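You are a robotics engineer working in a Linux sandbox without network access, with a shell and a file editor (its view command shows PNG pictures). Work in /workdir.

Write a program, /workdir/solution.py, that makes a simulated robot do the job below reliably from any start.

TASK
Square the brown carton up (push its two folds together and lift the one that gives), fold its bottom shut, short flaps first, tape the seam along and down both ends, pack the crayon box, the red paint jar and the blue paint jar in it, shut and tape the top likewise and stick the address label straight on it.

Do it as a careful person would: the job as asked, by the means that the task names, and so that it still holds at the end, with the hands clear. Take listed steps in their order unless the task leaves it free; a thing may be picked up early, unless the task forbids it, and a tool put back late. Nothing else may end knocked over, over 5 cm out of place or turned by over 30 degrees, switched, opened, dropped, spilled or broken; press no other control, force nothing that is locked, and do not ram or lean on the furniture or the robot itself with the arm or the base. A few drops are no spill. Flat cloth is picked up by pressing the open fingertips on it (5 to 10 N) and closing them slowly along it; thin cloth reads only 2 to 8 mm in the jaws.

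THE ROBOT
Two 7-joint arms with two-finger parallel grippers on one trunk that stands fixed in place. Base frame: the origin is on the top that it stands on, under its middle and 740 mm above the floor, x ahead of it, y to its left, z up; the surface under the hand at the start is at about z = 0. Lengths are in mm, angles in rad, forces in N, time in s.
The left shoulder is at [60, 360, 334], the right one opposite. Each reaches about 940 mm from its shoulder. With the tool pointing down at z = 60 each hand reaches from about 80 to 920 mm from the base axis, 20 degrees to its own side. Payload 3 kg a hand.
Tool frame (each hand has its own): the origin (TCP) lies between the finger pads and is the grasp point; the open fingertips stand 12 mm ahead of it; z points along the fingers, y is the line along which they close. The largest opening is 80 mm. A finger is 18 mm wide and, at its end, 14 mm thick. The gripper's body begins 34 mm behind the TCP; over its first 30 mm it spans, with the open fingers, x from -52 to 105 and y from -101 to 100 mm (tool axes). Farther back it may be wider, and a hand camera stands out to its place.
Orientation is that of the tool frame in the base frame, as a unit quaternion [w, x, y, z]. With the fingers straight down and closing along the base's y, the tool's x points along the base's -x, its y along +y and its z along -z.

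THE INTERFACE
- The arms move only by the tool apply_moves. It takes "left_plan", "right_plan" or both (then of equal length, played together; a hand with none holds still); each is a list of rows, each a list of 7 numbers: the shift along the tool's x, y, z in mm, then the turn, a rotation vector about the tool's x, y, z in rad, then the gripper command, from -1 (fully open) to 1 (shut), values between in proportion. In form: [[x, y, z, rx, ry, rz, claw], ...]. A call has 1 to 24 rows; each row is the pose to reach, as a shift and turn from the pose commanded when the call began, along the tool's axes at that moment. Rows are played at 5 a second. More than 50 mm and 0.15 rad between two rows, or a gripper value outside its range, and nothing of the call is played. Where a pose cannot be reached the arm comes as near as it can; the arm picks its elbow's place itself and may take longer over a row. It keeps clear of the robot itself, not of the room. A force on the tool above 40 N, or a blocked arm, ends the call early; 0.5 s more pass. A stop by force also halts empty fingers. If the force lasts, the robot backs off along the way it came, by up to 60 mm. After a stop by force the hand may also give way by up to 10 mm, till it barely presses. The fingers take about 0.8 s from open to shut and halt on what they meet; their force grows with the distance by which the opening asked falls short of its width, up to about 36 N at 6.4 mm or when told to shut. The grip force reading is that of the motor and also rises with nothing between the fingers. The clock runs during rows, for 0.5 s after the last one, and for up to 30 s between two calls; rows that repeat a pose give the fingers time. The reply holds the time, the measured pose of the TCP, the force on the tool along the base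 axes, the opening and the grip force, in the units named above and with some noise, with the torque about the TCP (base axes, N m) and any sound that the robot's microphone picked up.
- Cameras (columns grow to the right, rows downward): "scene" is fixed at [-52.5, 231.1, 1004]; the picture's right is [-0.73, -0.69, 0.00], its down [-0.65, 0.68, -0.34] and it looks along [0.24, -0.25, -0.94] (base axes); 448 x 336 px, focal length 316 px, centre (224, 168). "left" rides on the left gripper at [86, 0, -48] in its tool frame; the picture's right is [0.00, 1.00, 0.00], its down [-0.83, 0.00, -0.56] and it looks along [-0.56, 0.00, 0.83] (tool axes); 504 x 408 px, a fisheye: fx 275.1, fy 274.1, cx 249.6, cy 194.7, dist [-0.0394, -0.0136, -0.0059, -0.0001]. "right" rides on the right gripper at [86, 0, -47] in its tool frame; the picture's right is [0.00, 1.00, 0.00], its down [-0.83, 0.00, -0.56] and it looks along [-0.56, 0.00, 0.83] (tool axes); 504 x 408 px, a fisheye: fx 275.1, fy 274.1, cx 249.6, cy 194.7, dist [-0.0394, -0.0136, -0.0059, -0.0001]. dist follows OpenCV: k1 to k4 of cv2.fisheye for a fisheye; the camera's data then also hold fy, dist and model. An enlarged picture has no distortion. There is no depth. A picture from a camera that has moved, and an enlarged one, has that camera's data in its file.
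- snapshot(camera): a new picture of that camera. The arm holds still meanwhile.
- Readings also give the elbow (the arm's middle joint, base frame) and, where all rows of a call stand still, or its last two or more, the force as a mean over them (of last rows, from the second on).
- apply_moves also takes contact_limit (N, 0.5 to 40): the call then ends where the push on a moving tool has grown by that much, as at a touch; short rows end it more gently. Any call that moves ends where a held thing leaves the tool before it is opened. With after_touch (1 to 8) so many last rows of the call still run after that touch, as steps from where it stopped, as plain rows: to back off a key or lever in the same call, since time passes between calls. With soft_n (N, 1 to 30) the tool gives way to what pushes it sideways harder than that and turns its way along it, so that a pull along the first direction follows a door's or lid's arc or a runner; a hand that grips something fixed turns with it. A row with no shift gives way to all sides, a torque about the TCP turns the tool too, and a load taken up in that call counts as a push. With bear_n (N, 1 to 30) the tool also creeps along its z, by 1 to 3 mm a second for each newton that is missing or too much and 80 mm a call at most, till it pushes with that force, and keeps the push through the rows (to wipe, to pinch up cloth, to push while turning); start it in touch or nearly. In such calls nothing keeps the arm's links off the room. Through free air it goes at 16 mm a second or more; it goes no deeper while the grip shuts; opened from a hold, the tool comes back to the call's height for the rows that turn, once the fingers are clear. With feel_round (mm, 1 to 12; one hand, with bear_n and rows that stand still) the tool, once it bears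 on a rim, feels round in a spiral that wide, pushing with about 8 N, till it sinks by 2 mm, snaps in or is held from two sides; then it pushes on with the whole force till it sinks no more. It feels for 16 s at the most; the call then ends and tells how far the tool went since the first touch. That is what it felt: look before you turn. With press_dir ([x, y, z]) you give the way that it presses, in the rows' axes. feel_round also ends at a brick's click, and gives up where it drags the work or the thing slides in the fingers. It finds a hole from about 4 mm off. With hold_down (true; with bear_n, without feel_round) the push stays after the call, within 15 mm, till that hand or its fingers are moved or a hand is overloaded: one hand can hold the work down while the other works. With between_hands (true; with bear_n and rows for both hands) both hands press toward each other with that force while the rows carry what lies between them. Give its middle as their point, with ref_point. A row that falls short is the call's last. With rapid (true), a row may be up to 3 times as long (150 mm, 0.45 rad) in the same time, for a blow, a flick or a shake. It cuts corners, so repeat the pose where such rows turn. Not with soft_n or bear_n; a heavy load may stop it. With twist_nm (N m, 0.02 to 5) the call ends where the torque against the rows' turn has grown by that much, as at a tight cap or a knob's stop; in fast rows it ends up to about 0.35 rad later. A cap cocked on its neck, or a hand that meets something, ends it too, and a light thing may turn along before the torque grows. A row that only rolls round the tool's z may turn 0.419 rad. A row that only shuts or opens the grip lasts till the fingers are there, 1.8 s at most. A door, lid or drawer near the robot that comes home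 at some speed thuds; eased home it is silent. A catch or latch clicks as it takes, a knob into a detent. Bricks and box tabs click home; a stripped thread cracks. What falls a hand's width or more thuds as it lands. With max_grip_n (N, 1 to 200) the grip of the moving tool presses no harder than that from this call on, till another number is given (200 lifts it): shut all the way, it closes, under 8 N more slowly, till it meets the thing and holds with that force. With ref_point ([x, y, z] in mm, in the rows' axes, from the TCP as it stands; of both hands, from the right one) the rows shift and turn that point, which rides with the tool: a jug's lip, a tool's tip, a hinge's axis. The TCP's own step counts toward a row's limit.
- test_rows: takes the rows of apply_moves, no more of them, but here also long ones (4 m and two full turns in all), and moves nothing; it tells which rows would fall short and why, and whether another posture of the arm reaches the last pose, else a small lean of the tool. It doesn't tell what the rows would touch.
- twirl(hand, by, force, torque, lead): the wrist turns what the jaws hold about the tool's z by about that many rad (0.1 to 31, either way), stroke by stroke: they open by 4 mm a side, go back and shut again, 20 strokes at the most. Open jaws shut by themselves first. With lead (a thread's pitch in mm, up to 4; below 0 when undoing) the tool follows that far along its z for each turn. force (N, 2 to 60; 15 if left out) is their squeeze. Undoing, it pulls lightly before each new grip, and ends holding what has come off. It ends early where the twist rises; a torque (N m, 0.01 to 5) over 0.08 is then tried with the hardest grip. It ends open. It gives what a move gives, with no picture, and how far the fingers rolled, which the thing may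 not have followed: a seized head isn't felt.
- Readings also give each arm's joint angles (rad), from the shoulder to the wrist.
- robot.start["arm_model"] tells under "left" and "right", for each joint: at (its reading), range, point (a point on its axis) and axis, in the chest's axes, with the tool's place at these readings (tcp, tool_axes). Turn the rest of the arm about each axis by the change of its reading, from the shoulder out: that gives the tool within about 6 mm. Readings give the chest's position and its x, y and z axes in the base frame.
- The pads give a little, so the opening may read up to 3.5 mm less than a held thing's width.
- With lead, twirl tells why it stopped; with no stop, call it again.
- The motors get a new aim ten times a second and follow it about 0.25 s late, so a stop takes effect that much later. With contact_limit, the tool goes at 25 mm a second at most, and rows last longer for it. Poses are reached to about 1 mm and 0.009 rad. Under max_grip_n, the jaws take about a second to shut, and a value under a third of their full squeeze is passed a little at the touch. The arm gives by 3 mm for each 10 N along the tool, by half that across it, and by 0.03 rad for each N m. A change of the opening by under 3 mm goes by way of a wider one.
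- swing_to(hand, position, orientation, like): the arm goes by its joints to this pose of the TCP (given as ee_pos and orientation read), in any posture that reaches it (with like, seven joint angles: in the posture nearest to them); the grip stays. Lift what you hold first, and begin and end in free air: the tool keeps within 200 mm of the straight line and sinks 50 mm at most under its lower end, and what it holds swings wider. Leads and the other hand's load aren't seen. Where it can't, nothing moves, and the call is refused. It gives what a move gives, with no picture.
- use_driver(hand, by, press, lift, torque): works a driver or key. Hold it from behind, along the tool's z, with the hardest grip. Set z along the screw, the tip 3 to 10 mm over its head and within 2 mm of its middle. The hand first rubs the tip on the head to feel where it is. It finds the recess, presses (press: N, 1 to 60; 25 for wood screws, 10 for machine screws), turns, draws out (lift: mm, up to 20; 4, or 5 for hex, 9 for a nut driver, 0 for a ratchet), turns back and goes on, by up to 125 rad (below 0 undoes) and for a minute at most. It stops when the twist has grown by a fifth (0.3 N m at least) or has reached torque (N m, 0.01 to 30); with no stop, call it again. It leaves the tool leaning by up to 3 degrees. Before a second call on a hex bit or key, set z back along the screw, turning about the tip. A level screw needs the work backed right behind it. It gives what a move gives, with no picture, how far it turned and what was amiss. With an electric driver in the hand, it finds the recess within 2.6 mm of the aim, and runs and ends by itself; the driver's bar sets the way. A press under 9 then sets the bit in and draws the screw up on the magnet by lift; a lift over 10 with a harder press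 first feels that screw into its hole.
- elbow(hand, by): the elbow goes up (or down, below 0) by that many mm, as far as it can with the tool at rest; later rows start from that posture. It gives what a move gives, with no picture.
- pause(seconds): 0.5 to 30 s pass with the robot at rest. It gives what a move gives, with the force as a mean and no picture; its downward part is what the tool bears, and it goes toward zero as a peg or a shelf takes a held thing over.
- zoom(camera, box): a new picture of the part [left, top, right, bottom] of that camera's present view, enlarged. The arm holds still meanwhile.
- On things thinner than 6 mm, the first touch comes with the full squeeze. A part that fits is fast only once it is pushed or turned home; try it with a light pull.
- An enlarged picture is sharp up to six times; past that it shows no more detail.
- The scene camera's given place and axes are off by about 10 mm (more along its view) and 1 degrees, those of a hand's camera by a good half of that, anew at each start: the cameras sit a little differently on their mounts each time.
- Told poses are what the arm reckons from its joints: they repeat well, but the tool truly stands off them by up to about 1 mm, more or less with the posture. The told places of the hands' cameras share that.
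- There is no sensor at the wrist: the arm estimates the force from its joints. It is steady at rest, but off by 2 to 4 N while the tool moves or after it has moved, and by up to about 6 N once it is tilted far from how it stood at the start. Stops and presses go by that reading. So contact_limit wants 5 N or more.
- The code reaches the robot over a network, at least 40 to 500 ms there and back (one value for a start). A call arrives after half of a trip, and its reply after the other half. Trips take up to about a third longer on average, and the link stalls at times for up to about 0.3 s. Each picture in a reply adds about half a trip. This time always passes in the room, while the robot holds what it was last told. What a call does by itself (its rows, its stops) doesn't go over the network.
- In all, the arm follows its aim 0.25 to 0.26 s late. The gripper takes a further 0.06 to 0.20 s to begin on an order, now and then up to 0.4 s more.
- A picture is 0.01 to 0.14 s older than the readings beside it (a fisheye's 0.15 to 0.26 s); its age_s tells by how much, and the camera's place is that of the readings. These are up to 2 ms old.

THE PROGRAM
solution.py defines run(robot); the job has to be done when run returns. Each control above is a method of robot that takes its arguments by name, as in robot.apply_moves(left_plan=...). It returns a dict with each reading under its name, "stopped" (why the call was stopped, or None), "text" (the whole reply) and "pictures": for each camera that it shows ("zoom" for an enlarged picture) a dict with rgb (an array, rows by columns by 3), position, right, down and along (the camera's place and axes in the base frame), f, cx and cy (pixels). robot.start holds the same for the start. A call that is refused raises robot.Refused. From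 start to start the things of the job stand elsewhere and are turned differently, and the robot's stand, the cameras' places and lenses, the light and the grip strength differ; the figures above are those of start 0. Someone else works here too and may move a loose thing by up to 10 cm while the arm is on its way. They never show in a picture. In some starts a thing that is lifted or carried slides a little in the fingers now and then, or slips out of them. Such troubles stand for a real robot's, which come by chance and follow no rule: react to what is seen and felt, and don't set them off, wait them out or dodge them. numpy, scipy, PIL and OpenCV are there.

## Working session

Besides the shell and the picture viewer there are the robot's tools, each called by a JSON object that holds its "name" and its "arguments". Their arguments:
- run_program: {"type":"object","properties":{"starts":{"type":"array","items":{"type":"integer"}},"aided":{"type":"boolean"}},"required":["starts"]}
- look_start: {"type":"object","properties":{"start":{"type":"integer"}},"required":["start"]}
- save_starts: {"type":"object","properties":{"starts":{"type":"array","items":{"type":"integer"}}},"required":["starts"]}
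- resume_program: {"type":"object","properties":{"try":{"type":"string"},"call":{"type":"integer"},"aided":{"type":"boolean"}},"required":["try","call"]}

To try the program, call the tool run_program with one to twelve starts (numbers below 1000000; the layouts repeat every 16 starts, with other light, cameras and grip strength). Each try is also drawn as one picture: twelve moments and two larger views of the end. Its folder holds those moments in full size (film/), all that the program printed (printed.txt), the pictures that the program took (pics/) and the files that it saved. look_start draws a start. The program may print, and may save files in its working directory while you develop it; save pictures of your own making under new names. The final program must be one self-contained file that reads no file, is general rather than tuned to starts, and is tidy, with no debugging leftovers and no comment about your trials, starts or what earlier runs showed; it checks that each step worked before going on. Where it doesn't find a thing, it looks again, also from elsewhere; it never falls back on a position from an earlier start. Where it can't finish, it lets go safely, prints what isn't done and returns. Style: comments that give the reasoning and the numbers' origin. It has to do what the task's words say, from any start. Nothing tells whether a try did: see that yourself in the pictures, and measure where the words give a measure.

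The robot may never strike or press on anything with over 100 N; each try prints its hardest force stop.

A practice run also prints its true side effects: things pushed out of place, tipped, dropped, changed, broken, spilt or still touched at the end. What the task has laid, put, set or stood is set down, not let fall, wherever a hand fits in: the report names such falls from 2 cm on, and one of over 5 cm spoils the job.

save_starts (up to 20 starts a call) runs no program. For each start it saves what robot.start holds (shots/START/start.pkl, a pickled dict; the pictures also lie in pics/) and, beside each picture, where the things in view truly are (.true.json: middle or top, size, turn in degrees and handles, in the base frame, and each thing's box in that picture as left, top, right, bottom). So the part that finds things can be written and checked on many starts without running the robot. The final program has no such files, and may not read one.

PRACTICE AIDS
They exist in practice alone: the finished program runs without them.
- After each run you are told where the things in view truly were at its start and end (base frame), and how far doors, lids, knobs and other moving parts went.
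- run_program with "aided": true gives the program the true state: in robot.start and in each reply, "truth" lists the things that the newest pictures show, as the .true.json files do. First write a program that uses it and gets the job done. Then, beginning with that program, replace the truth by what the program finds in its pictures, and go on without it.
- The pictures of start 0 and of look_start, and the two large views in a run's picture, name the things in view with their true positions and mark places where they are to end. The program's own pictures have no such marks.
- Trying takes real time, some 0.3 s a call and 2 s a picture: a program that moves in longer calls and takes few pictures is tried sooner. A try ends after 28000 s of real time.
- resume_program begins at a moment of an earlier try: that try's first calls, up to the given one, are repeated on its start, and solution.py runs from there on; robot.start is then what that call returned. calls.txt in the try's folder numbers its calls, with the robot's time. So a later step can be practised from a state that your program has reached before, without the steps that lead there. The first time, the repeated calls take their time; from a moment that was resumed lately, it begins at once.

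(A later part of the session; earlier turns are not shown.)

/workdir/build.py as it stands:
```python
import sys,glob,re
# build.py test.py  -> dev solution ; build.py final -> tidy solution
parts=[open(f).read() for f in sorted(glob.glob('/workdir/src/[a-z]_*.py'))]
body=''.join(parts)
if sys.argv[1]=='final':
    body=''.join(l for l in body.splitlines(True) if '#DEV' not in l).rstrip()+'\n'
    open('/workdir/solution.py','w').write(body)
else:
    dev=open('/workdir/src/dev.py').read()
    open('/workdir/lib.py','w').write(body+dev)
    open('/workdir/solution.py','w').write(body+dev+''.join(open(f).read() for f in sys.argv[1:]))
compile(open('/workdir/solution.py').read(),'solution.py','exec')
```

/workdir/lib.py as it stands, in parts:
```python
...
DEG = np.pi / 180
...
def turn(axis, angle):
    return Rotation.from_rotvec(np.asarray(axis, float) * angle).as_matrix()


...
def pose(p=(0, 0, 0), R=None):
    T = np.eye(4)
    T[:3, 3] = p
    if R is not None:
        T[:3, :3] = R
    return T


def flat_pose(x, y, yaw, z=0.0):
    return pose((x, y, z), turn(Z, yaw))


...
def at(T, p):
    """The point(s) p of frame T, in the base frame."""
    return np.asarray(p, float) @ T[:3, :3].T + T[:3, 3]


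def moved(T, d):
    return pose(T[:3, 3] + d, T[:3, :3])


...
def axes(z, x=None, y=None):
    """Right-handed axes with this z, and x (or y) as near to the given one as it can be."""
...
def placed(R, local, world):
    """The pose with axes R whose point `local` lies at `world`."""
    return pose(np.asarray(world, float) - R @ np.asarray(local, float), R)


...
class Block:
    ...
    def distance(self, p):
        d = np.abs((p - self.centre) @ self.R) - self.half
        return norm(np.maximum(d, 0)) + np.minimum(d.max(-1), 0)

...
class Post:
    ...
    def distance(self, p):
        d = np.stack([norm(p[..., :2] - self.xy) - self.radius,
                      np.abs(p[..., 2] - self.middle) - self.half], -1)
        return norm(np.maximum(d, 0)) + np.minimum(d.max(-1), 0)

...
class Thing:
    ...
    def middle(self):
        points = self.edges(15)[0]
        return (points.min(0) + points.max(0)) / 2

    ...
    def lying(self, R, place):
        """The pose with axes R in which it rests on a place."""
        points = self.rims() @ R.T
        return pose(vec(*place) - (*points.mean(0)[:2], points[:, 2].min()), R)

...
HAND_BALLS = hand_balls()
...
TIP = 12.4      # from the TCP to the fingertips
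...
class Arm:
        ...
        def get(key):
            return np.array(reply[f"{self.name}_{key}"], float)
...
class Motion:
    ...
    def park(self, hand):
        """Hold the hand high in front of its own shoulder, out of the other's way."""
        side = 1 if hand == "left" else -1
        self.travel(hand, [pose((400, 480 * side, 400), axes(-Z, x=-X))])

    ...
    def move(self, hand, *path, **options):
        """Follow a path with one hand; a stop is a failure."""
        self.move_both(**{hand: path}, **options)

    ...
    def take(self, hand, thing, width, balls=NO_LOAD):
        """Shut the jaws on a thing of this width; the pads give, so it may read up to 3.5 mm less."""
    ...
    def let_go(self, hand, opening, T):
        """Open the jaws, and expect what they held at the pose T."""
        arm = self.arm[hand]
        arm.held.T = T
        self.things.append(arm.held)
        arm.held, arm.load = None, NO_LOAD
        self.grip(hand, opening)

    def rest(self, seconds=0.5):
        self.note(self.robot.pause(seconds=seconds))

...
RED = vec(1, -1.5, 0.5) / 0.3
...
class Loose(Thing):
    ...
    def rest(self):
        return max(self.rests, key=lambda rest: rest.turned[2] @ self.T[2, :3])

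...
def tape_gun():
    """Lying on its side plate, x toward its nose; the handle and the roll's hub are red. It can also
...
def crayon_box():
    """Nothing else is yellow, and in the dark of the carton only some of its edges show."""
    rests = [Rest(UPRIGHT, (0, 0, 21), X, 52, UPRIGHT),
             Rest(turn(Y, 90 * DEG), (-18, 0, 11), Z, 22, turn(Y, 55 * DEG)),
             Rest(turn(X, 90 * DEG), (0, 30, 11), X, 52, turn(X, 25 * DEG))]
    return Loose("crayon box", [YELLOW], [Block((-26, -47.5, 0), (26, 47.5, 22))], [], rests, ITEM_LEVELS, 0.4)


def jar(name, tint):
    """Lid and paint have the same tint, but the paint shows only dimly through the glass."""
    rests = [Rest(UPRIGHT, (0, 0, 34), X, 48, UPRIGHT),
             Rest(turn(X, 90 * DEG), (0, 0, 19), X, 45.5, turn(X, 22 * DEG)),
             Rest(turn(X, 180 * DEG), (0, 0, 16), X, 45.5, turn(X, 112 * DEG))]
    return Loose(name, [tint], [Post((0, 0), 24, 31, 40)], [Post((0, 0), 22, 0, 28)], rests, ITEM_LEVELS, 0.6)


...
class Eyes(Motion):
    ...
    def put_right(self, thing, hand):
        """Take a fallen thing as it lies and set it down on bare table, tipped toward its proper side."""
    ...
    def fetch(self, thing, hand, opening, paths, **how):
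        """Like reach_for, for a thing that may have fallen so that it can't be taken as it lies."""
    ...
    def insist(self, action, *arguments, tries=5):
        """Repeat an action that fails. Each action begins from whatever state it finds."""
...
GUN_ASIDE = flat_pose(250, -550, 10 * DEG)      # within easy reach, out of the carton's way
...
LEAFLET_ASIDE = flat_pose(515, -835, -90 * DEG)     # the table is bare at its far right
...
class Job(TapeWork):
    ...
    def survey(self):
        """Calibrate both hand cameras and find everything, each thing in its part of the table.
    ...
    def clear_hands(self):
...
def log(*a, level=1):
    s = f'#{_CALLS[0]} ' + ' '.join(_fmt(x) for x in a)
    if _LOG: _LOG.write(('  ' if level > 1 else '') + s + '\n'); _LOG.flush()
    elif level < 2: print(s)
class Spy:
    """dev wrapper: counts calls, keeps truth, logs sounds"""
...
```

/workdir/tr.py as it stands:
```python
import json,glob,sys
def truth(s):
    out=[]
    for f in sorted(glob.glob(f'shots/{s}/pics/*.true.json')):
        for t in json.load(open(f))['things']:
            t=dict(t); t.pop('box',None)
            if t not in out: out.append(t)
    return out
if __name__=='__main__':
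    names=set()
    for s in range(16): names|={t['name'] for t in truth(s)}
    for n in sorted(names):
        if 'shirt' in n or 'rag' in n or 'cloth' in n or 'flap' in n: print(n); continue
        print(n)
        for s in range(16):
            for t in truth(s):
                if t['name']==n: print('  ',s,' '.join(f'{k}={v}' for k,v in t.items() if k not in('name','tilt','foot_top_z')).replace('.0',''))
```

```bash
cd /workdir && cat > t/x3.py <<'EOF'
def run(robot):
    job = Job(Spy(robot)); rng = np.random.default_rng(int(robot.start['left_ee_pos'][0]))
    case = {511.0: 'A', 552.7: 'B', 510.7: 'C', 521.3: 'A', 482.3: 'B', 515.8: 'D'}.get(round(robot.start['left_ee_pos'][0], 1), 'A')
    job.survey(); job.insist(job.move_leaflet, LEAFLET_ASIDE); job.park('right')
    box, red, blue = job.items; gun = job.gun
    def stage(thing, hand, tilted):
        keep = thing.rests; r = thing.rest()
        thing.rests = [x._replace(tilted=tilted[0], **tilted[1]) if x is r else x for x in keep]
        try: job.put_right(thing, hand)
        finally: thing.rests = keep
        log('STAGED', thing.name, [r is thing.rest() for r in thing.rests].index(True), thing.T[:3, 3])
    def recover(thing, hand):
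        thing.T = flat_pose(*(thing.middle()[:2] + rng.normal(0, 40, 2)), 0.3); job.fallen = thing, [hand]; job.park(hand)
        if thing is gun:
            job.insist(job.put_gun, GUN_ASIDE)
        else:
            how = job.items[thing]
            grip = placed(turn(X, 22 * DEG) @ axes(-Z, x=Y), (0, 0, TIP), how.pinch)
            def pick():
                path = job.fetch(thing, 'left', 72, lambda T: [[moved(G, Z * 90), G] for G in [T @ pose(R=turn(Z, a * DEG)) @ grip for a in how.turns]], skip=[thing, job.board], least=-3)
                job.move('left', *path, speed=80); job.take('left', thing, how.width); job.let_go('left', 72, thing.T); job.move('left', path[0])
            job.insist(pick)
        log('RECOVERED', thing.name)
    def test(thing, hand, *tilts):
        log('STEP', 0, thing.name, len(tilts), 'clock', job.clock, 'cpu', round(time.process_time()))
        try:
            for t in tilts: stage(thing, hand, t)
            recover(thing, hand)
        except Exception:
            log('CRASH', ' > '.join(f.name for f in traceback.extract_tb(sys.exc_info()[2])), repr(sys.exc_info()[1])); job.clear_hands()
    end = (turn(X, 90 * DEG), dict(pinch=(0, 30, 14)))
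    if case == 'A':
        test(box, 'left', end)
        test(box, 'left', end, (turn(Y, 90 * DEG), dict(pinch=(-14, 35, 11), across=Z, width=22)))
    if case == 'B':
        side = (turn(X, 90 * DEG), dict(pinch=(0, 0, 25)))
        test(red, 'left', side)
        test(blue, 'left', side, (turn(X, 180 * DEG), {}))
    nose = gun.rests[1].turned
    if case == 'C':
        test(gun, 'right', (nose, {}))
        test(gun, 'right', (nose, {}), (gun.rests[3].turned, {}))
    if case == 'D':
        test(gun, 'right', (nose, {}), (turn(X, -40 * DEG) @ nose, {}))
    job.clear_hands(); log('DONE')
EOF
python3 build.py t/x3.py; sed -n 1,60p mock.py | head -80
```

```text
import sys,pickle,runpy,numpy as np
from scipy.spatial.transform import Rotation
import lib
from lib import *
from tr import truth
class Mock:
    class Refused(Exception): pass
    def __init__(s,start):
        s.start=pickle.load(open(f'/workdir/shots/{start}/start.pkl','rb')); s.tr=truth(start); s.start['truth']=s.tr
        s.a={h:Arm(h,s.start) for h in OTHER}; s.t=0; s.n=0; s.trace=[]
    def rep(s,stopped=None):
        r={'stopped':stopped,'t':round(s.t,1),'text':'','pictures':{}}; s.n+=1
        for h,a in s.a.items():
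            T=a.chain.tool_pose(a.q)
            r.update({h+'_ee_pos':T[:3,3],h+'_orientation':np.roll(Rotation.from_matrix(T[:3,:3]).as_quat(),1),h+'_joint angles':a.q,h+'_ft_force':[0,0,0],h+'_moment':[0,0,0],h+'_grip_width':a.opening})
        return r
    def swing_to(s,hand,position,orientation,like=None):
        a=s.a[hand]; a.aim=pose(position,Rotation.from_quat(np.roll(orientation,-1)).as_matrix())
        a.q=a.chain.solve(np.array(like),a.aim,20)[0][0]; s.t+=1.5; return s.rep()
    def apply_moves(s,left_plan=None,right_plan=None,**k):
        for h,p in (('left',left_plan),('right',right_plan)):
            if p is None: continue
            a=s.a[h]; A=a.aim; assert 1<=len(p)<=24
            for row in p:
                T=A@pose(row[:3],turn(row[3:6],1)); d=gap(T,a.aim); assert d[0]<=50.01 and d[1]<=0.1501,d
                a.aim=T; a.q=a.chain.solve(a.q,T,8)[0][0]; a.opening=(1-row[6])*40
            n=len(p)
        s.t+=n/5+.5
        return s.rep('the force on the tool changed by as much as was asked' if k.get('contact_limit',99)<=6 else None)
    def pause(s,seconds): s.t+=seconds; return s.rep()
    def snapshot(s,camera): r=s.rep(); r['pictures']={camera:s.start['pictures'][camera]}; return r
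    def zoom(s,camera,box): r=s.rep(); r['pictures']={'zoom':s.start['pictures']['scene']}; return r
if __name__=='__main__':
    m=Mock(int(sys.argv[1]))
    if len(sys.argv)>2:
        import re
        for line in ''.join(open(f'runs/{r}_start{sys.argv[1]}/log.txt').read() for r in sys.argv[2:]).splitlines():
            k=re.search(r'(?:rows|swing) (left|right).* q \[(.*?)\]',line)
            if k: a=m.a[k[1]]; a.q=np.array(k[2].split(),float); a.aim=a.chain.tool_pose(a.q)
        m.start.update({k:v for k,v in m.rep().items() if k!='pictures'})
    g=runpy.run_path('/workdir/solution.py'); g['run'].__globals__['MOCK']=True
    g['run'](m); print('mock ok',m.t,'s',m.n,'calls')
```

{"name": "run_program", "arguments": {"starts": [0,1,2,3,4,5], "aided": true}}

```text
start 0: the program ran to its end; ended at 289 s after 157 calls; force stops 0; side effects: none; picture: runs/065_start0/film.png
truly, at the start (base frame, mm): crayon box middle [363.0, 158.0, 17.0], turned -40.0 degrees; brown carton inside top [73.0, -164.0, 74.0], turned -107.0 degrees; paint jar middle [389.0, 252.0, 26.0], turned -43.0 degrees; paint jar middle [455.0, 191.0, 26.0], turned -43.0 degrees; address label middle [39.0, 128.0, 75.0], turned -76.0 degrees; carton leaflet middle [514.0, -173.0, 133.0], turned -93.0 degrees; goods board middle [392.0, 188.0, 3.0], turned -43.0 degrees; brown carton left top flap middle [198.0, -171.0, 8.0], turned to 0.0 degrees (shut 90.0, open 0.0); brown carton front top flap middle [193.0, -201.0, 2.0], turned to 0.0 degrees (shut 90.0, open 0.0); brown carton back top flap middle [152.0, -335.0, 11.0], turned to 0.0 degrees (shut 90.0, open 0.0); purple painting shirt middle [370.0, 541.0, 6.0], its own corners (two of the hem, then the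 upper outer ends) [[203.0, 310.0, 8.0], [536.0, 310.0, 3.0], [621.0, 655.0, 3.0], [118.0, 655.0, 8.0]], the middle of its top edge [370.0, 744.0, 6.0], 100% lying open
truly, at the end (base frame, mm): brown carton middle [113.0, -176.0, 2.0], turned -107.0 degrees; crayon box middle [269.0, 25.0, 11.0], turned -116.0 degrees; brown carton inside top [73.0, -164.0, 74.0], turned -107.0 degrees; paint jar middle [397.0, 252.0, 26.0], turned -42.0 degrees; paint jar middle [465.0, 198.0, 26.0], turned -42.0 degrees; address label middle [39.0, 128.0, 75.0], turned -76.0 degrees; purple painting shirt middle [370.0, 541.0, 6.0], its own corners (two of the hem, then the upper outer ends) [[203.0, 310.0, 8.0], [536.0, 310.0, 3.0], [621.0, 655.0, 3.0], [118.0, 655.0, 8.0]], the middle of its top edge [370.0, 744.0, 6.0], 100% lying open; orange painting shirt middle [330.0, 541.0, 2.0], its own corners (two of the hem, then the upper outer ends) [[163.0, 310.0, 2.0], [496.0, 310.0, 2.0], [582.0, 656.0, 2.0], [77.0, 656.0, 3.0]], the middle of its top edge [330.0, 744.0, 2.0], 100% lying open; red tape gun middle [166.0, -524.0, 29.0], turned 11.0 degrees
truly, parts that move: brown carton left top flap turns from 90 (shut) to 0 (open) degrees: 0 at the start, 0 to 0 on the way, 0 at the end; brown carton front top flap turns from 90 (shut) to 0 (open) degrees: 0 at the start, 0 to 0 on the way, 0 at the end; brown carton back top flap turns from 90 (shut) to 0 (open) degrees: 0 at the start, 0 to 0 on the way, 0 at the end; brown carton left wall turns from 90 (shut) to 0 (open) degrees: 2 at the start, 2 to 2 on the way, 2 at the end; brown carton back wall turns from 90 (shut) to 0 (open) degrees: 178 at the start, 178 to 178 on the way, 178 at the end; brown carton left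 bottom flap turns from 90 (shut) to 0 (open) degrees: 0 at the start, 0 to 0 on the way, 0 at the end; brown carton front bottom flap turns from 90 (shut) to 0 (open) degrees: 0 at the start, 0 to 0 on the way, 0 at the end; brown carton back bottom flap turns from 90 (shut) to 0 (open) degrees: 0 at the start, 0 to 0 on the way, 0 at the end

start 1: the program ran to its end; ended at 352 s after 169 calls; force stops 0; side effects: none; picture: runs/065_start1/film.png
truly, at the start (base frame, mm): crayon box middle [285.0, 76.0, 17.0], turned 109.0 degrees; paint jar middle [214.0, 9.0, 26.0], turned 106.0 degrees; paint jar middle [189.0, 96.0, 26.0], turned 106.0 degrees; address label middle [8.0, 148.0, 75.0], turned -77.0 degrees; carton leaflet middle [526.0, -138.0, 133.0], turned -97.0 degrees; red tape gun middle [165.0, -541.0, 29.0], turned 13.0 degrees
truly, at the end (base frame, mm): brown carton middle [79.0, -172.0, 2.0], turned -73.0 degrees; crayon box middle [285.0, 76.0, 17.0], turned 109.0 degrees; paint jar middle [462.0, 105.0, 20.0], turned 70.0 degrees; paint jar middle [381.0, 201.0, 20.0], turned 45.0 degrees; address label middle [8.0, 148.0, 75.0], turned -77.0 degrees; purple painting shirt middle [370.0, 541.0, 6.0], its own corners (two of the hem, then the upper outer ends) [[203.0, 310.0, 8.0], [536.0, 310.0, 3.0], [621.0, 655.0, 3.0], [118.0, 655.0, 8.0]], the middle of its top edge [370.0, 744.0, 6.0], 100% lying open; orange painting shirt middle [330.0, 541.0, 2.0], its own corners (two of the hem, then the upper outer ends) [[163.0, 310.0, 2.0], [497.0, 310.0, 2.0], [582.0, 656.0, 2.0], [77.0, 656.0, 3.0]], the middle of its top edge [330.0, 744.0, 2.0], 100% lying open; red tape gun middle [165.0, -541.0, 29.0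], turned 13.0 degrees
truly, parts that move: brown carton right top flap turns from 90 (shut) to 0 (open) degrees: -0 at the start, -0 to -0 on the way, -0 at the end; brown carton back top flap turns from 90 (shut) to 0 (open) degrees: 0 at the start, 0 to 0 on the way, 0 at the end; brown carton back wall turns from 90 (shut) to 0 (open) degrees: 178 at the start, 178 to 178 on the way, 178 at the end; brown carton front top flap turns from 90 (shut) to 0 (open) degrees: 0 at the start, 0 to 0 on the way, 0 at the end; brown carton left top flap turns from 90 (shut) to 0 (open) degrees: 0 at the start, 0 to 0 on the way, 0 at the end; brown carton left wall turns from 90 (shut) to 0 (open) degrees: 2 at the start, 2 to 2 on the way, 2 at the end; brown carton back bottom flap turns from 90 (shut) to 0 (open) degrees: 0 at the start, 0 to 0 on the way, 0 at the end; brown carton front bottom flap turns from 90 (shut) to 0 (open) degrees: 0 at the start, 0 to 0 on the way, 0 at the end
Trying again, as the jaws missed the red paint jar.

start 2: the program ran to its end; ended at 266 s after 132 calls; force stops 0; side effects: none; picture: runs/065_start2/film.png
truly, at the start (base frame, mm): crayon box middle [245.0, 188.0, 17.0], turned -111.0 degrees; brown carton inside top [123.0, -125.0, 74.0], turned -106.0 degrees; paint jar middle [343.0, 194.0, 26.0], turned -114.0 degrees; paint jar middle [306.0, 112.0, 26.0], turned -114.0 degrees; address label middle [6.0, 157.0, 75.0], turned -106.0 degrees; carton leaflet middle [516.0, -170.0, 133.0], turned -86.0 degrees; goods board middle [283.0, 171.0, 3.0], turned -114.0 degrees; brown carton left top flap middle [248.0, -129.0, 8.0], turned to 0.0 degrees (shut 90.0, open 0.0); purple painting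 shirt middle [370.0, 541.0, 6.0], its own corners (two of the hem, then the upper outer ends) [[203.0, 310.0, 8.0], [536.0, 310.0, 3.0], [621.0, 655.0, 3.0], [118.0, 655.0, 8.0]], the middle of its top edge [370.0, 744.0, 6.0], 100% lying open; brown carton front top flap middle [244.0, -159.0, 2.0], turned to 0.0 degrees (shut 90.0, open 0.0); orange painting shirt middle [330.0, 541.0, 2.0], its own corners (two of the hem, then the upper outer ends) [[163.0, 310.0, 2.0], [497.0, 310.0, 2.0], [582.0, 656.0, 2.0], [77.0, 656.0, 3.0]], the middle of its top edge [330.0, 744.0, 2.0], 100% lying open
truly, at the end (base frame, mm): brown carton middle [163.0, -136.0, 2.0], turned -106.0 degrees; crayon box middle [245.0, 188.0, 17.0], turned -111.0 degrees; brown carton inside top [123.0, -125.0, 74.0], turned -106.0 degrees; paint jar middle [343.0, 194.0, 26.0], turned -114.0 degrees; paint jar middle [306.0, 112.0, 26.0], turned -114.0 degrees; address label middle [6.0, 157.0, 75.0], turned -106.0 degrees; red tape gun middle [365.0, -450.0, 87.0], turned -28.0 degrees; purple painting shirt middle [370.0, 541.0, 6.0], its own corners (two of the hem, then the upper outer ends) [[203.0, 310.0, 8.0], [536.0, 310.0, 3.0], [621.0, 655.0, 3.0], [118.0, 655.0, 8.0]], the middle of its top edge [370.0, 744.0, 6.0], 100% lying open; orange painting shirt middle [330.0, 541.0, 2.0], its own corners (two of the hem, then the upper outer ends) [[163.0, 310.0, 2.0], [497.0, 310.0, 2.0], [582.0, 656.0, 2.0], [77.0, 656.0, 3.0]], the middle of its top edge [330.0, 744.0, 2.0], 100% lying open
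truly, parts that move: brown carton left top flap turns from 90 (shut) to 0 (open) degrees: 0 at the start, 0 to 0 on the way, 0 at the end; brown carton front top flap turns from 90 (shut) to 0 (open) degrees: 0 at the start, 0 to 0 on the way, 0 at the end; brown carton back top flap turns from 90 (shut) to 0 (open) degrees: 0 at the start, 0 to 0 on the way, 0 at the end; brown carton left wall turns from 90 (shut) to 0 (open) degrees: 2 at the start, 2 to 2 on the way, 2 at the end; brown carton back wall turns from 90 (shut) to 0 (open) degrees: 178 at the start, 178 to 178 on the way, 178 at the end; brown carton back bottom flap turns from 90 (shut) to 0 (open) degrees: 0 at the start, 0 to 0 on the way, 0 at the end; brown carton left bottom flap turns from 90 (shut) to 0 (open) degrees: 0 at the start, 0 to 0 on the way, 0 at the end; brown carton front bottom flap turns from 90 (shut) to 0 (open) degrees: 0 at the start, 0 to 0 on the way, 0 at the end
Trying again, as the jaws missed the tape gun.
Trying again, as the jaws missed the tape gun.
Trying again, as the jaws missed the tape gun.
Trying again, as the jaws missed the tape gun.

start 3: the program ran to its end; ended at 364 s after 184 calls; force stops 0; side effects: none; picture: runs/065_start3/film.png
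truly, at the start (base frame, mm): crayon box middle [386.0, 235.0, 17.0], turned 171.0 degrees; brown carton inside top [111.0, -147.0, 74.0], turned -61.0 degrees; paint jar middle [412.0, 141.0, 26.0], turned 168.0 degrees; paint jar middle [324.0, 160.0, 26.0], turned 168.0 degrees; address label middle [8.0, 129.0, 75.0], turned -68.0 degrees; carton leaflet middle [497.0, -146.0, 133.0], turned -82.0 degrees; goods board middle [377.0, 194.0, 3.0], turned 168.0 degrees; purple painting shirt middle [370.0, 541.0, 6.0], its own corners (two of the hem, then the upper outer ends) [[203.0, 310.0, 8.0], [536.0, 310.0, 3.0], [622.0, 655.0, 3.0], [118.0, 655.0, 8.0]], the middle of its top edge [370.0, 744.0, 6.0], 100% lying open; orange painting shirt middle [330.0, 541.0, 2.0], its own corners (two of the hem, then the upper outer ends) [[163.0, 310.0, 2.0], [497.0, 310.0, 2.0], [582.0, 656.0, 2.0], [78.0, 656.0, 3.0]], the middle of its top edge [330.0, 744.0, 2.0], 100% lying open; brown carton right top flap middle [300.0, -238.0, 4.0], turned to -0.0 degrees (shut 90.0, open 0.0); brown carton back top flap middle [289.0, -209.0, 11.0], turned to 0.0 degrees (shut 90.0, open 0.0)
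truly, at the end (base frame, mm): crayon box middle [367.0, 26.0, 11.0], turned 62.0 degrees; brown carton inside top [111.0, -147.0, 74.0], turned -61.0 degrees; paint jar middle [384.0, 146.0, 26.0], turned 178.0 degrees; paint jar middle [327.0, 154.0, 26.0], turned 166.0 degrees; address label middle [8.0, 129.0, 75.0], turned -68.0 degrees; purple painting shirt middle [370.0, 541.0, 6.0], its own corners (two of the hem, then the upper outer ends) [[203.0, 310.0, 8.0], [536.0, 310.0, 3.0], [622.0, 655.0, 3.0], [118.0, 655.0, 8.0]], the middle of its top edge [370.0, 744.0, 6.0], 100% lying open; orange painting shirt middle [330.0, 541.0, 2.0], its own corners (two of the hem, then the upper outer ends) [[163.0, 310.0, 2.0], [497.0, 310.0, 2.0], [582.0, 656.0, 2.0], [78.0, 656.0, 3.0]], the middle of its top edge [330.0, 744.0, 2.0], 100% lying open; red tape gun middle [137.0, -551.0, 29.0], turned 16.0 degrees
truly, parts that move: brown carton right top flap turns from 90 (shut) to 0 (open) degrees: -0 at the start, -0 to -0 on the way, -0 at the end; brown carton back top flap turns from 90 (shut) to 0 (open) degrees: 0 at the start, 0 to 0 on the way, 0 at the end; brown carton back wall turns from 90 (shut) to 0 (open) degrees: 178 at the start, 178 to 178 on the way, 178 at the end; brown carton front top flap turns from 90 (shut) to 0 (open) degrees: 0 at the start, 0 to 0 on the way, 0 at the end; brown carton left top flap turns from 90 (shut) to 0 (open) degrees: 0 at the start, 0 to 0 on the way, 0 at the end; brown carton back bottom flap turns from 90 (shut) to 0 (open) degrees: 0 at the start, 0 to 0 on the way, 0 at the end; brown carton left wall turns from 90 (shut) to 0 (open) degrees: 2 at the start, 2 to 2 on the way, 2 at the end; brown carton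 front bottom flap turns from 90 (shut) to 0 (open) degrees: 0 at the start, 0 to 0 on the way, 0 at the end

start 4: the program ran to its end; ended at 409 s after 185 calls; force stops 0; side effects: none; picture: runs/065_start4/film.png
truly, at the start (base frame, mm): crayon box middle [325.0, 256.0, 17.0], turned 179.0 degrees; brown carton inside top [68.0, -165.0, 74.0], turned -90.0 degrees; paint jar middle [364.0, 166.0, 26.0], turned 176.0 degrees; paint jar middle [274.0, 172.0, 26.0], turned 176.0 degrees; address label middle [22.0, 165.0, 75.0], turned -90.0 degrees; carton leaflet middle [510.0, -165.0, 133.0], turned -90.0 degrees; goods board middle [322.0, 214.0, 3.0], turned 176.0 degrees; purple painting shirt middle [370.0, 541.0, 6.0], its own corners (two of the hem, then the upper outer ends) [[203.0, 310.0, 8.0], [536.0, 310.0, 3.0], [622.0, 655.0, 3.0], [118.0, 655.0, 8.0]], the middle of its top edge [370.0, 744.0, 6.0], 100% lying open; orange painting shirt middle [330.0, 541.0, 2.0], its own corners (two of the hem, then the upper outer ends) [[163.0, 310.0, 2.0], [497.0, 310.0, 2.0], [582.0, 656.0, 2.0], [78.0, 656.0, 3.0]], the middle of its top edge [330.0, 744.0, 2.0], 100% lying open; brown carton left top flap middle [190.0, -135.0, 8.0], turned to 0.0 degrees (shut 90.0, open 0.0); brown carton front top flap middle [194.0, -165.0, 2.0], turned to 0.0 degrees (shut 90.0, open 0.0)
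truly, at the end (base frame, mm): crayon box middle [324.0, 256.0, 17.0], turned -180.0 degrees; brown carton inside top [68.0, -165.0, 74.0], turned -90.0 degrees; paint jar middle [481.0, 19.0, 20.0], turned 131.0 degrees; paint jar middle [287.0, 22.0, 24.0], turned 150.0 degrees; address label middle [22.0, 165.0, 75.0], turned -90.0 degrees; purple painting shirt middle [370.0, 541.0, 6.0], its own corners (two of the hem, then the upper outer ends) [[203.0, 310.0, 8.0], [536.0, 310.0, 3.0], [622.0, 655.0, 3.0], [118.0, 655.0, 8.0]], the middle of its top edge [370.0, 744.0, 6.0], 100% lying open; orange painting shirt middle [330.0, 541.0, 2.0], its own corners (two of the hem, then the upper outer ends) [[163.0, 310.0, 2.0], [497.0, 310.0, 2.0], [582.0, 656.0, 2.0], [78.0, 656.0, 3.0]], the middle of its top edge [330.0, 744.0, 2.0], 100% lying open; red tape gun middle [170.0, -515.0, 29.0], turned 10.0 degrees
truly, parts that move: brown carton left top flap turns from 90 (shut) to 0 (open) degrees: 0 at the start, 0 to 0 on the way, 0 at the end; brown carton front top flap turns from 90 (shut) to 0 (open) degrees: 0 at the start, 0 to 0 on the way, 0 at the end; brown carton back top flap turns from 90 (shut) to 0 (open) degrees: 0 at the start, 0 to 0 on the way, 0 at the end; brown carton back wall turns from 90 (shut) to 0 (open) degrees: 178 at the start, 178 to 178 on the way, 178 at the end; brown carton left wall turns from 90 (shut) to 0 (open) degrees: 2 at the start, 2 to 2 on the way, 2 at the end; brown carton back bottom flap turns from 90 (shut) to 0 (open) degrees: 0 at the start, 0 to 0 on the way, 0 at the end; brown carton front bottom flap turns from 90 (shut) to 0 (open) degrees: 0 at the start, 0 to 0 on the way, 0 at the end; brown carton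 left bottom flap turns from 90 (shut) to 0 (open) degrees: 0 at the start, 0 to 0 on the way, 0 at the end

start 5: the program ran to its end; ended at 125 s after 58 calls; force stops 0; side effects: none; picture: runs/065_start5/film.png
truly, at the start (base frame, mm): crayon box middle [235.0, 63.0, 17.0], turned -37.0 degrees; brown carton inside top [68.0, -165.0, 74.0], turned -90.0 degrees; paint jar middle [257.0, 159.0, 26.0], turned -40.0 degrees; paint jar middle [325.0, 100.0, 26.0], turned -40.0 degrees; address label middle [22.0, 165.0, 75.0], turned -90.0 degrees; carton leaflet middle [510.0, -165.0, 133.0], turned -90.0 degrees; goods board middle [262.0, 95.0, 3.0], turned -40.0 degrees; brown carton back top flap middle [194.0, -305.0, 11.0], turned to 0.0 degrees (shut 90.0, open 0.0); brown carton right top flap middle [191.0, -335.0, 4.0], turned to -0.0 degrees (shut 90.0, open 0.0); red tape gun middle [170.0, -515.0, 29.0], turned 10.0 degrees
truly, at the end (base frame, mm): brown carton middle [111.0, -165.0, 2.0], turned -90.0 degrees; crayon box middle [235.0, 63.0, 17.0], turned -37.0 degrees; brown carton inside top [68.0, -165.0, 74.0], turned -90.0 degrees; paint jar middle [257.0, 159.0, 26.0], turned -40.0 degrees; paint jar middle [325.0, 100.0, 26.0], turned -40.0 degrees; address label middle [22.0, 165.0, 75.0], turned -90.0 degrees; purple painting shirt middle [370.0, 541.0, 6.0], its own corners (two of the hem, then the upper outer ends) [[203.0, 310.0, 8.0], [536.0, 310.0, 3.0], [621.0, 655.0, 3.0], [118.0, 655.0, 8.0]], the middle of its top edge [370.0, 744.0, 6.0], 100% lying open; orange painting shirt middle [330.0, 541.0, 2.0], its own corners (two of the hem, then the upper outer ends) [[163.0, 310.0, 2.0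], [497.0, 310.0, 2.0], [582.0, 656.0, 2.0], [77.0, 656.0, 3.0]], the middle of its top edge [330.0, 744.0, 2.0], 100% lying open; red tape gun middle [170.0, -515.0, 29.0], turned 10.0 degrees
truly, parts that move: brown carton back top flap turns from 90 (shut) to 0 (open) degrees: 0 at the start, 0 to 0 on the way, 0 at the end; brown carton right top flap turns from 90 (shut) to 0 (open) degrees: -0 at the start, -0 to -0 on the way, -0 at the end; brown carton front top flap turns from 90 (shut) to 0 (open) degrees: 0 at the start, 0 to 0 on the way, 0 at the end; brown carton left top flap turns from 90 (shut) to 0 (open) degrees: 0 at the start, 0 to 0 on the way, 0 at the end; brown carton back wall turns from 90 (shut) to 0 (open) degrees: 178 at the start, 178 to 178 on the way, 178 at the end; brown carton left wall turns from 90 (shut) to 0 (open) degrees: 2 at the start, 2 to 2 on the way, 2 at the end; brown carton back bottom flap turns from 90 (shut) to 0 (open) degrees: 0 at the start, 0 to 0 on the way, 0 at the end; brown carton front bottom flap turns from 90 (shut) to 0 (open) degrees: 0 at the start, 0 to 0 on the way, 0 at the end
```

```bash
cd /workdir && for s in 0 3; do echo == $s; awk '/STEP/{f=1} f' runs/065_start$s/log.txt | grep -v '^  ' | awk '!/spot/ || $0 ~ /sup (0\.[6-9]|1\.)/' | cut -c1-170; done
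```

```text
== 0
#43 STEP 0 crayon box 1 clock 86.4 cpu 29
#44 put right crayon box 0 True
#46 refused left [-1.43 0.45 1.53 2.92 -2.66 0.25 -1.21] it found no way there; nothing moved
#46 refused left [-1.43 0.45 1.52 2.92 -2.66 0.25 -1.22] it found no way there; nothing moved
#46 refused left [-1.42 0.40 1.56 2.91 -2.72 0.22 -1.09] it found no way there; nothing moved
#46 refused left [-1.42 0.40 1.56 2.91 -2.72 0.22 -1.09] it found no way there; nothing moved
#46 refused left [-1.41 0.36 1.60 2.90 -2.79 0.21 -0.97] it found no way there; nothing moved
#46 refused left [-1.41 0.36 1.60 2.90 -2.79 0.21 -0.97] it found no way there; nothing moved
#51 refused left [1.71 -0.45 -1.62 2.92 -2.66 0.25 -1.22] it found no way there; nothing moved
#54 refused left [-1.43 0.19 1.46 2.89 -2.47 -0.12 -1.16] it found no way there; nothing moved
#54 CRASH test > stage > put_right > reach_for > approach > travel Failed('the left hand found no way to [293. 218.  84.]')
#59 STEP 0 crayon box 2 clock 115.8 cpu 31
#60 put right crayon box 0 True
#62 refused left [-1.44 0.48 1.51 2.93 -2.63 0.26 -1.28] it found no way there; nothing moved
#62 refused left [-1.43 0.45 1.52 2.92 -2.66 0.25 -1.22] it found no way there; nothing moved
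#62 refused left [-1.42 0.42 1.55 2.91 -2.71 0.23 -1.13] it found no way there; nothing moved
#68 spot crayon box 16 sup 0.76 [362.8 159.0] 50.0 moved 2.69 ERR [-0.69 -0.80] -0.02 z 17.0 tilt 0
#70 take crayon box 51.7
#77 rows left t 155.3 [278.5 17.2 84.8] err [0.00 -0.20 8.10] 0.01 F [4.00 -2.00 1.60] w 50.9 q [0.23 1.07 1.15 2.11 -1.24 2.03 -3.09] stopped in row 23 (left hand): touc
#87 spot crayon box 120 sup 0.80 [286.2 28.8] -29.6 moved 6.49 ERR [-0.11 -3.50] -0.37 z 48.0 tilt 90
#87 STAGED crayon box 2 [286.2 28.8 51.5]
#89 put right crayon box 2 True
#90 swing left [80.5 -137.5 251.7] q [1.32 -0.02 0.11 2.31 0.41 0.93 -0.96] off 0.47 None
#93 spot crayon box 16 sup 0.64 [284.8 30.8] -30.3 moved 2.38 ERR [2.19 -3.50] 0.29 z 48.0 tilt 90
#93 spot crayon box 130 sup 0.64 [284.6 31.0] -30.1 moved 2.67 ERR [2.43 -3.50] 0.08 z 48.0 tilt 90
#95 take crayon box 21.3
#100 rows left t 200.4 [297.4 49.9 42.3] err [-0.10 -0.41 3.65] 0.00 F [0.00 1.40 1.00] w 21.3 q [0.40 0.43 0.15 2.56 1.49 0.99 0.18] stopped in row 24 (left hand): touch
#108 spot crayon box 120 sup 0.95 [268.3 21.8] -30.1 moved 2.35 ERR [4.00 -0.11] 0.08 z 26.0 tilt 90
#108 STAGED crayon box 1 [268.3 21.8 30.0]
#117 spot crayon box 240 sup 0.97 [268.5 22.0] -30.1 moved 39.9 ERR [4.00 -0.39] 0.08 z 26.0 tilt 90
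#119 put right crayon box 1 True
#121 spot crayon box 16 sup 0.91 [268.5 21.4] -29.8 moved 0.56 ERR [4.00 0.04] -0.25 z 26.0 tilt 90
#123 take crayon box 21.3
#126 rows left t 252.9 [271.8 25.6 45.5] err [0.74 0.44 4.11] 0.00 F [2.90 -0.90 0.70] w 21.3 q [1.21 0.34 0.01 2.57 -1.42 0.79 0.62] stopped in row 24 (left hand): touch
#135 spot crayon box 120 sup 0.78 [268.2 25.3] -25.8 moved 13.5 ERR [-0.01 -0.34] -0.22 z 11.0 tilt 0
#138 spot crayon box 16 sup 0.97 [269.2 26.1] -25.5 moved 1.25 ERR [-0.59 -1.45] -0.55 z 11.0 tilt 0
#140 take crayon box 50.5
#142 RECOVERED crayon box
#146 DONE
== 3
#44 STEP 0 crayon box 1 clock 88.6 cpu 30
#46 put right crayon box 0 True
#50 spot crayon box 16 sup 0.97 [386.0 235.4] 81.2 moved 2.00 ERR [-0.39 -0.09] -0.17 z 17.0 tilt 0
#52 take crayon box 51.4
#58 rows left t 116.9 [378.3 17.2 80.7] err [-0.20 -0.20 4.00] 0.00 F [-0.20 1.40 2.90] w 51.4 q [0.11 1.13 1.15 2.00 -1.45 2.07 -3.29] stopped in row 24 (left hand): tou
#67 spot crayon box 120 sup 0.95 [381.9 32.0] -31.3 moved 2.27 ERR [1.06 -3.50] 1.28 z 48.0 tilt 90
#67 STAGED crayon box 2 [381.9 32.0 51.5]
#68 swing left [434.1 109.4 325.1] q [0.86 0.00 -0.11 2.07 -0.35 1.57 -0.15] off 0.16 None
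#75 swing left [348.4 -30.2 269.0] q [0.66 0.05 0.24 2.14 0.10 1.24 0.94] off 0.20 None
#77 spot crayon box 240 sup 0.95 [381.4 32.2] -30.7 moved 10.6 ERR [1.46 -3.50] 0.74 z 48.0 tilt 90
#79 put right crayon box 2 True
#81 spot crayon box 16 sup 0.86 [381.7 30.2] -31.1 moved 2.06 ERR [0.21 -3.50] 1.07 z 48.0 tilt 90
#83 take crayon box 50.6
#87 rows left t 178.7 [393.9 43.1 45.4] err [0.31 -0.45 3.87] 0.00 F [1.50 0.30 2.50] w 50.6 q [0.66 0.37 0.09 2.46 0.95 0.38 -2.25] stopped in row 24 (left hand): touch
#96 spot crayon box 120 sup 0.97 [380.4 21.0] -31.1 moved 1.43 ERR [1.00 -0.52] 0.07 z 11.0 tilt 0
#99 spot crayon box 16 sup 0.97 [382.7 21.0] -30.4 moved 2.25 ERR [-0.94 -1.67] -0.59 z 11.0 tilt 0
#101 take crayon box 50.4
#103 RECOVERED crayon box
#103 STEP 0 crayon box 2 clock 202.8 cpu 49
#105 put right crayon box 0 True
#108 spot crayon box 16 sup 0.97 [381.4 21.7] -31.4 moved 1.46 ERR [1.40 -1.16] 0.39 z 11.0 tilt 0
#110 take crayon box 50.6
#116 rows left t 230.2 [378.7 17.0 79.5] err [0.20 -0.40 2.80] 0.00 F [-1.80 1.10 1.30] w 50.6 q [0.16 1.03 1.07 2.01 -1.37 1.97 -3.30] stopped in row 24 (left hand): tou
#125 spot crayon box 120 sup 0.95 [386.8 32.0] -30.3 moved 6.81 ERR [0.91 -3.50] 0.29 z 48.0 tilt 90
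#125 STAGED crayon box 2 [386.8 32.0 51.5]
#127 put right crayon box 2 True
#131 spot crayon box 16 sup 0.63 [387.0 33.3] -30.0 moved 1.30 ERR [1.32 -3.50] -0.04 z 48.0 tilt 90
#131 spot crayon box 130 sup 0.63 [387.0 33.4] -29.6 moved 1.41 ERR [1.35 -3.50] -0.37 z 48.0 tilt 90
#133 take crayon box 21.1
#134 choices left 80 (6 red paint jar@(2, 41)/3)
#137 rows left t 270.9 [397.6 50.3 41.4] err [0.10 -0.01 2.75] 0.00 F [4.00 0.80 0.30] w 21.1 q [2.31 -1.23 -2.11 2.42 -0.15 0.46 1.25] stopped in row 24 (left hand): tou
#147 spot crayon box 120 sup 0.98 [367.6 23.1] -30.1 moved 3.41 ERR [4.00 -0.93] 0.08 z 26.0 tilt 90
#147 STAGED crayon box 1 [367.6 23.1 30.0]
#156 spot crayon box 240 sup 0.97 [367.9 22.7] -30.1 moved 99.4 ERR [4.00 -0.75] 0.08 z 26.0 tilt 90
#158 put right crayon box 1 True
#160 spot crayon box 16 sup 0.89 [369.1 21.7] -29.8 moved 1.61 ERR [4.00 -0.51] -0.25 z 26.0 tilt 90
#162 take crayon box 21.1
#165 rows left t 326.6 [371.0 25.3 45.2] err [-0.06 0.14 3.81] 0.00 F [-2.10 -1.10 0.40] w 21.1 q [0.99 0.40 -0.01 2.45 -1.59 0.73 0.53] stopped in row 24 (left hand): to
#173 spot crayon box 120 sup 0.79 [366.6 27.3] -27.2 moved 15.1 ERR [0.90 -0.95] 0.22 z 11.0 tilt 0
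#176 spot crayon box 16 sup 0.97 [368.6 27.0] -26.9 moved 2.02 ERR [-1.00 -1.64] -0.11 z 11.0 tilt 0
#178 take crayon box 50.4
#180 RECOVERED crayon box
#184 DONE
```

```bash
cd /workdir && for s in 1 4 2 5; do echo == $s; awk '/STEP/{f=1} f' runs/065_start$s/log.txt | grep -v '^  ' | awk '!/spot/ || $0 ~ /sup (0\.[6-9]|1\.)/' | sed -E 's/ q \[[^]]*\]//; s/paint jar//' | cut -c1-150; done
```

```text
== 1
#46 STEP 0 red  1 clock 106.3 cpu 30
#48 put right red  0 True
#52 spot red  16 sup 0.91 [214.3 17.1] 0.00 moved 7.75 ERR [-0.27 -8.12] 16.0 z 26.0 tilt 0
#54 take red  46.2
#61 rows left t 140.3 [479.7 199.6 31.5] err [-0.12 -0.21 8.02] 0.00 F [0.00 0.70 1.20] w 46.2 stopped in row 23 (left hand): touch
#70 spot red  120 sup 0.88 [496.1 221.0] -34.4 moved 22.3 ERR [0.80 -3.91] -4.55 z 24.0 tilt 88
#70 STAGED red  1 [496.1 221.0 27.9]
#78 spot red  240 sup 0.92 [495.2 222.2] -30.3 moved 49.1 ERR [0.52 -3.91] -8.66 z 24.0 tilt 88
#80 put right red  1 True
#85 take red  45.1
#90 rows left t 202.8 [481.2 202.3 21.0] err [0.17 0.40 21.0] 0.01 F [0.40 1.90 2.60] w 45.1 stopped in row 3 (left hand): touch
#98 spot red  120 sup 0.99 [475.8 195.5] 0.00 moved 2.64 ERR [2.22 -0.50] -19.0 z 20.0 tilt 0
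#101 spot red  16 sup 0.98 [476.8 196.7] 0.00 moved 1.60 ERR [1.22 -1.75] -19.0 z 20.0 tilt 0
#103 take red  0.00
#104 FAILED the jaws missed the red  pick > take
#107 spot red  130 sup 0.88 [460.7 110.3] 0.00 moved 88.0 ERR [1.34 -5.29] -20.0 z 20.0 tilt 0
#109 spot red  16 sup 0.98 [460.4 107.0] 0.00 moved 3.26 ERR [1.59 -2.04] -20.0 z 20.0 tilt 0
#111 take red  46.4
#113 RECOVERED red 
#113 STEP 0 blue  2 clock 244.6 cpu 47
#115 choices left 13 (-20 label feeder@(3, 37)/4)
#115 put right blue  0 False
#117 spot blue  16 sup 0.98 [189.4 94.1] 0.00 moved 1.52 ERR [-0.35 -0.08] 15.0 z 26.0 tilt 0
#119 take blue  46.6
#122 rows left t 266.2 [380.1 200.8 25.1] err [0.15 0.76 1.35] 0.01 F [0.80 1.80 0.20] w 46.6 stopped in row 24 (left hand): touch
#131 spot blue  120 sup 0.99 [377.6 200.7] 0.00 moved 2.45 ERR [2.42 0.27] -15.0 z 20.0 tilt 0
#131 STAGED blue  0 [377.6 200.7 4.00]
#133 choices left 0 ()
#133 put right blue  0 False
#135 spot blue  16 sup 0.98 [380.1 199.7] 0.00 moved 2.69 ERR [-0.08 1.27] -15.0 z 20.0 tilt 0
#137 take blue  46.6
#140 rows left t 302.2 [380.1 199.5 37.8] err [0.15 -0.54 5.11] 0.00 F [-0.80 -0.40 2.00] w 46.6 stopped in row 24 (left hand): touch
#149 spot blue  120 sup 0.99 [378.6 200.6] 0.00 moved 1.76 ERR [2.44 0.40] -45.0 z 20.0 tilt 0
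#149 STAGED blue  0 [378.6 200.6 4.00]
#158 spot blue  240 sup 0.99 [378.3 199.6] 0.00 moved 60.5 ERR [2.74 1.43] -45.0 z 20.0 tilt 0
#161 spot blue  16 sup 0.98 [379.5 202.1] 0.00 moved 2.80 ERR [1.49 -1.07] -45.0 z 20.0 tilt 0
#163 take blue  46.6
#165 RECOVERED blue 
#169 DONE
== 4
#45 STEP 0 red  1 clock 105.7 cpu 30
#47 choices left 138 (-15 crayon box@(3, 43)/4)
#47 put right red  0 True
#47 choices left 136 (-15 crayon box@(3, 43)/4)
#50 spot red  16 sup 0.92 [363.5 171.7] 0.00 moved 6.00 ERR [0.53 -5.67] -4.00 z 26.0 tilt 0
#52 take red  46.6
#57 rows left t 134.8 [480.8 19.8 29.8] err [0.98 -0.01 6.32] 0.00 F [-1.80 1.40 2.00] w 46.6 stopped in row 24 (left hand): touch
#66 spot red  120 sup 0.93 [497.6 43.4] -31.5 moved 23.4 ERR [1.12 -3.91] 1.51 z 24.0 tilt 88
#66 STAGED red  1 [497.6 43.4 27.9]
#67 swing left [469.8 144.3 307.4] off 0.18 None
#76 spot red  240 sup 0.91 [496.9 43.3] -30.3 moved 16.3 ERR [1.23 -3.91] 0.34 z 24.0 tilt 88
#78 put right red  1 True
#80 spot red  16 sup 0.77 [500.0 44.4] -30.9 moved 3.24 ERR [-0.63 -3.91] 0.93 z 24.0 tilt 88
#82 take red  45.3
#87 rows left t 198.3 [481.3 21.5 21.9] err [0.27 -0.40 21.9] 0.00 F [1.00 0.90 1.90] w 45.1 stopped in row 3 (left hand): touch
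#96 spot red  120 sup 0.99 [477.6 18.2] 0.00 moved 2.01 ERR [3.35 0.76] 41.0 z 20.0 tilt 0
#99 spot red  16 sup 0.98 [479.9 20.0] 0.00 moved 2.85 ERR [1.10 -0.99] 41.0 z 20.0 tilt 0
#101 take red  46.6
#103 RECOVERED red 
#103 STEP 0 blue  2 clock 226.1 cpu 44
#105 put right blue  0 True
#111 take blue  46.8
#117 rows left t 258.7 [280.3 20.3 24.0] err [0.48 0.49 0.52] 0.00 F [-1.40 0.40 2.10] w 46.8 stopped in row 24 (left hand): touch
#126 spot blue  120 sup 0.89 [295.2 43.8] -26.3 moved 21.6 ERR [2.28 -3.91] -3.70 z 24.0 tilt 88
#126 STAGED blue  1 [295.2 43.8 27.9]
#128 put right blue  1 True
#138 spot blue  240 sup 0.89 [296.2 43.3] -28.1 moved 18.0 ERR [1.84 -3.91] -1.94 z 24.0 tilt 88
#148 spot blue  240 sup 0.92 [296.3 43.0] -28.1 moved 17.9 ERR [1.67 -3.91] -1.94 z 24.0 tilt 88
#158 spot blue  240 sup 0.92 [296.1 43.2] -28.1 moved 17.8 ERR [1.95 -3.91] -1.94 z 24.0 tilt 88
#168 spot blue  240 sup 0.92 [295.6 43.4] -27.5 moved 17.5 ERR [2.24 -3.91] -2.53 z 24.0 tilt 88
#178 spot blue  240 sup 0.92 [295.1 43.5] -26.9 moved 17.3 ERR [2.53 -3.91] -3.11 z 24.0 tilt 88
#178 CRASH test > stage > put_right > reach_for > approach Failed('the blue  was never where the hands came to it')
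#185 DONE
== 2
#44 STEP 0 tape gun 1 clock 98.6 cpu 30
#45 put right tape gun 0 True
#50 spot tape gun 16 sup 0.84 [162.2 -537.3] 11.8 moved 2.69 ERR [1.43 -2.06] 0.16 z 29.0 tilt 0
#52 take tape gun 22.0
#60 rows right t 134.5 [350.5 -441.2 132.4] err [0.28 -0.10 3.62] 0.00 F [3.20 0.50 -1.80] w 22.0 stopped in row 24 (right hand): touch
#70 spot tape gun 120 sup 0.67 [351.2 -474.1] -27.6 moved 30.8 ERR [0.80 -1.29] 0.63 z 87.0 tilt 90
#70 STAGED tape gun 1 [351.2 -474.1 86.7]
#77 spot tape gun 240 sup 0.92 [353.1 -476.8] -27.6 moved 50.5 ERR [-1.17 0.89] 0.63 z 87.0 tilt 90
#79 put right tape gun 1 True
#81 spot tape gun 16 sup 0.88 [352.5 -475.4] -27.2 moved 1.57 ERR [-0.24 -0.13] 0.25 z 87.0 tilt 90
#83 take tape gun 34.0
#84 FAILED the jaws missed the tape gun put_gun > take_gun > fetch > put_right > take
#87 put right tape gun 1 True
#89 spot tape gun 16 sup 0.89 [350.9 -474.9] -27.1 moved 1.74 ERR [0.96 -1.47] 0.06 z 87.0 tilt 90
#91 take tape gun 34.0
#92 FAILED the jaws missed the tape gun put_gun > take_gun > fetch > put_right > take
#95 put right tape gun 1 True
#97 spot tape gun 16 sup 0.88 [351.7 -474.8] -27.4 moved 0.84 ERR [0.35 -0.79] 0.44 z 87.0 tilt 90
#99 take tape gun 34.0
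#100 FAILED the jaws missed the tape gun put_gun > take_gun > fetch > put_right > take
#103 put right tape gun 1 True
#105 spot tape gun 16 sup 0.88 [351.4 -474.3] -27.6 moved 0.61 ERR [0.64 -1.11] 0.63 z 87.0 tilt 90
#107 take tape gun 34.0
#108 FAILED the jaws missed the tape gun put_gun > take_gun > fetch > put_right > take
#111 put right tape gun 1 True
#113 spot tape gun 16 sup 0.88 [353.0 -474.8] -27.8 moved 1.74 ERR [-0.56 0.22] 0.81 z 87.0 tilt 90
#115 take tape gun 33.8
#116 FAILED the jaws missed the tape gun put_gun > take_gun > fetch > put_right > take
#116 CRASH test > recover > insist > put_gun > take_gun > fetch > put_right > take Failed('the jaws missed the tape gun')
#119 STEP 0 tape gun 2 clock 245.8 cpu 57
#121 put right tape gun 1 True
#124 spot tape gun 16 sup 0.88 [352.1 -474.0] -28.4 moved 1.28 ERR [0.11 -0.52] 0.38 z 87.0 tilt 90
#126 take tape gun 34.0
#127 CRASH test > stage > put_right > take Failed('the jaws missed the tape gun')
#132 DONE
== 5
#44 STEP 0 tape gun 2 clock 99.4 cpu 28
#45 put right tape gun 0 True
#49 spot tape gun 16 sup 0.84 [167.7 -515.3] 9.82 moved 2.75 ERR [2.30 -0.04] 0.18 z 29.0 tilt 0
#50 TEXT right hand out of reach, approached as far as the arm can: row 4 (row 4: the arm would meet the robot's body; short by 11.0 mm and 0.0 rad)
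#50 CRASH test > stage > put_right > move > move_both Failed('a move was stopped (the arm fell short)')
#52 TEXT right hand out of reach, approached as far as the arm can: row 4 (row 4: joint 1, 6 at its end (1 is at the shoulder); short by 13.0 mm and 0
#58 DONE
```

```bash
cd /workdir; cat > /tmp/q.py <<'EOF'
from lib import *
for thing in (tape_gun(), crayon_box(), jar('j', RED)):
  for k, rest in enumerate(thing.rests):
    thing.T = thing.lying(rest.turned, (0,0,0)); ends = [thing.lying(R, (0, 0, 0)) for R in (rest.turned, rest.tilted)]; out=[]
    for side, lean in itertools.product((1, -1), (-45, -30, -20, 0, 20, 30, 45)):
        G = pose(rest.pinch, turn(rest.across, lean * DEG) @ axes(-rest.turned[2], y=side * rest.across))
        centres = at(G, HAND_BALLS[:, :3])
        room = [at(end, centres)[:, 2] for end in ends] + [thing.distance(at(thing.T, centres))]
        m = (room - HAND_BALLS[:, 3]).min(1)
        if all((end @ G)[2, 2] < -0.35 for end in ends) and m.min() > -12: out.append(f'{side},{lean}:{m.min():.0f}/{m.argmin()}')
    print(thing.name, k, ' '.join(out))
EOF
PYTHONPATH=. python3 /tmp/q.py; grep -n "spot blue" runs/065_start4/log.txt | sed -n '/#13[0-2] /p' | cut -c1-140; ls runs/065_start4/spot13[0-2]*
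```

```text
196:#131 spot blue paint jar 16 sup 0.25 [300.7 51.3] -28.1 moved 9.29 ERR [1.69 -3.91] -1.94 z 24.0 tilt 88
197:#131 spot blue paint jar 130 sup 0.17 [284.6 54.0] -0.83 moved 14.7 ERR [2.84 -3.91] -29.2 z 24.0 tilt 88
runs/065_start4/spot131_blu130.pkl
runs/065_start4/spot131_blu16.pklTraceback (most recent call last):
  File "/tmp/q.py", line 1, in <module>
    from lib import *
  File "/workdir/lib.py", line 6, in <module>
    import cv2
ModuleNotFoundError: No module named 'cv2'
```

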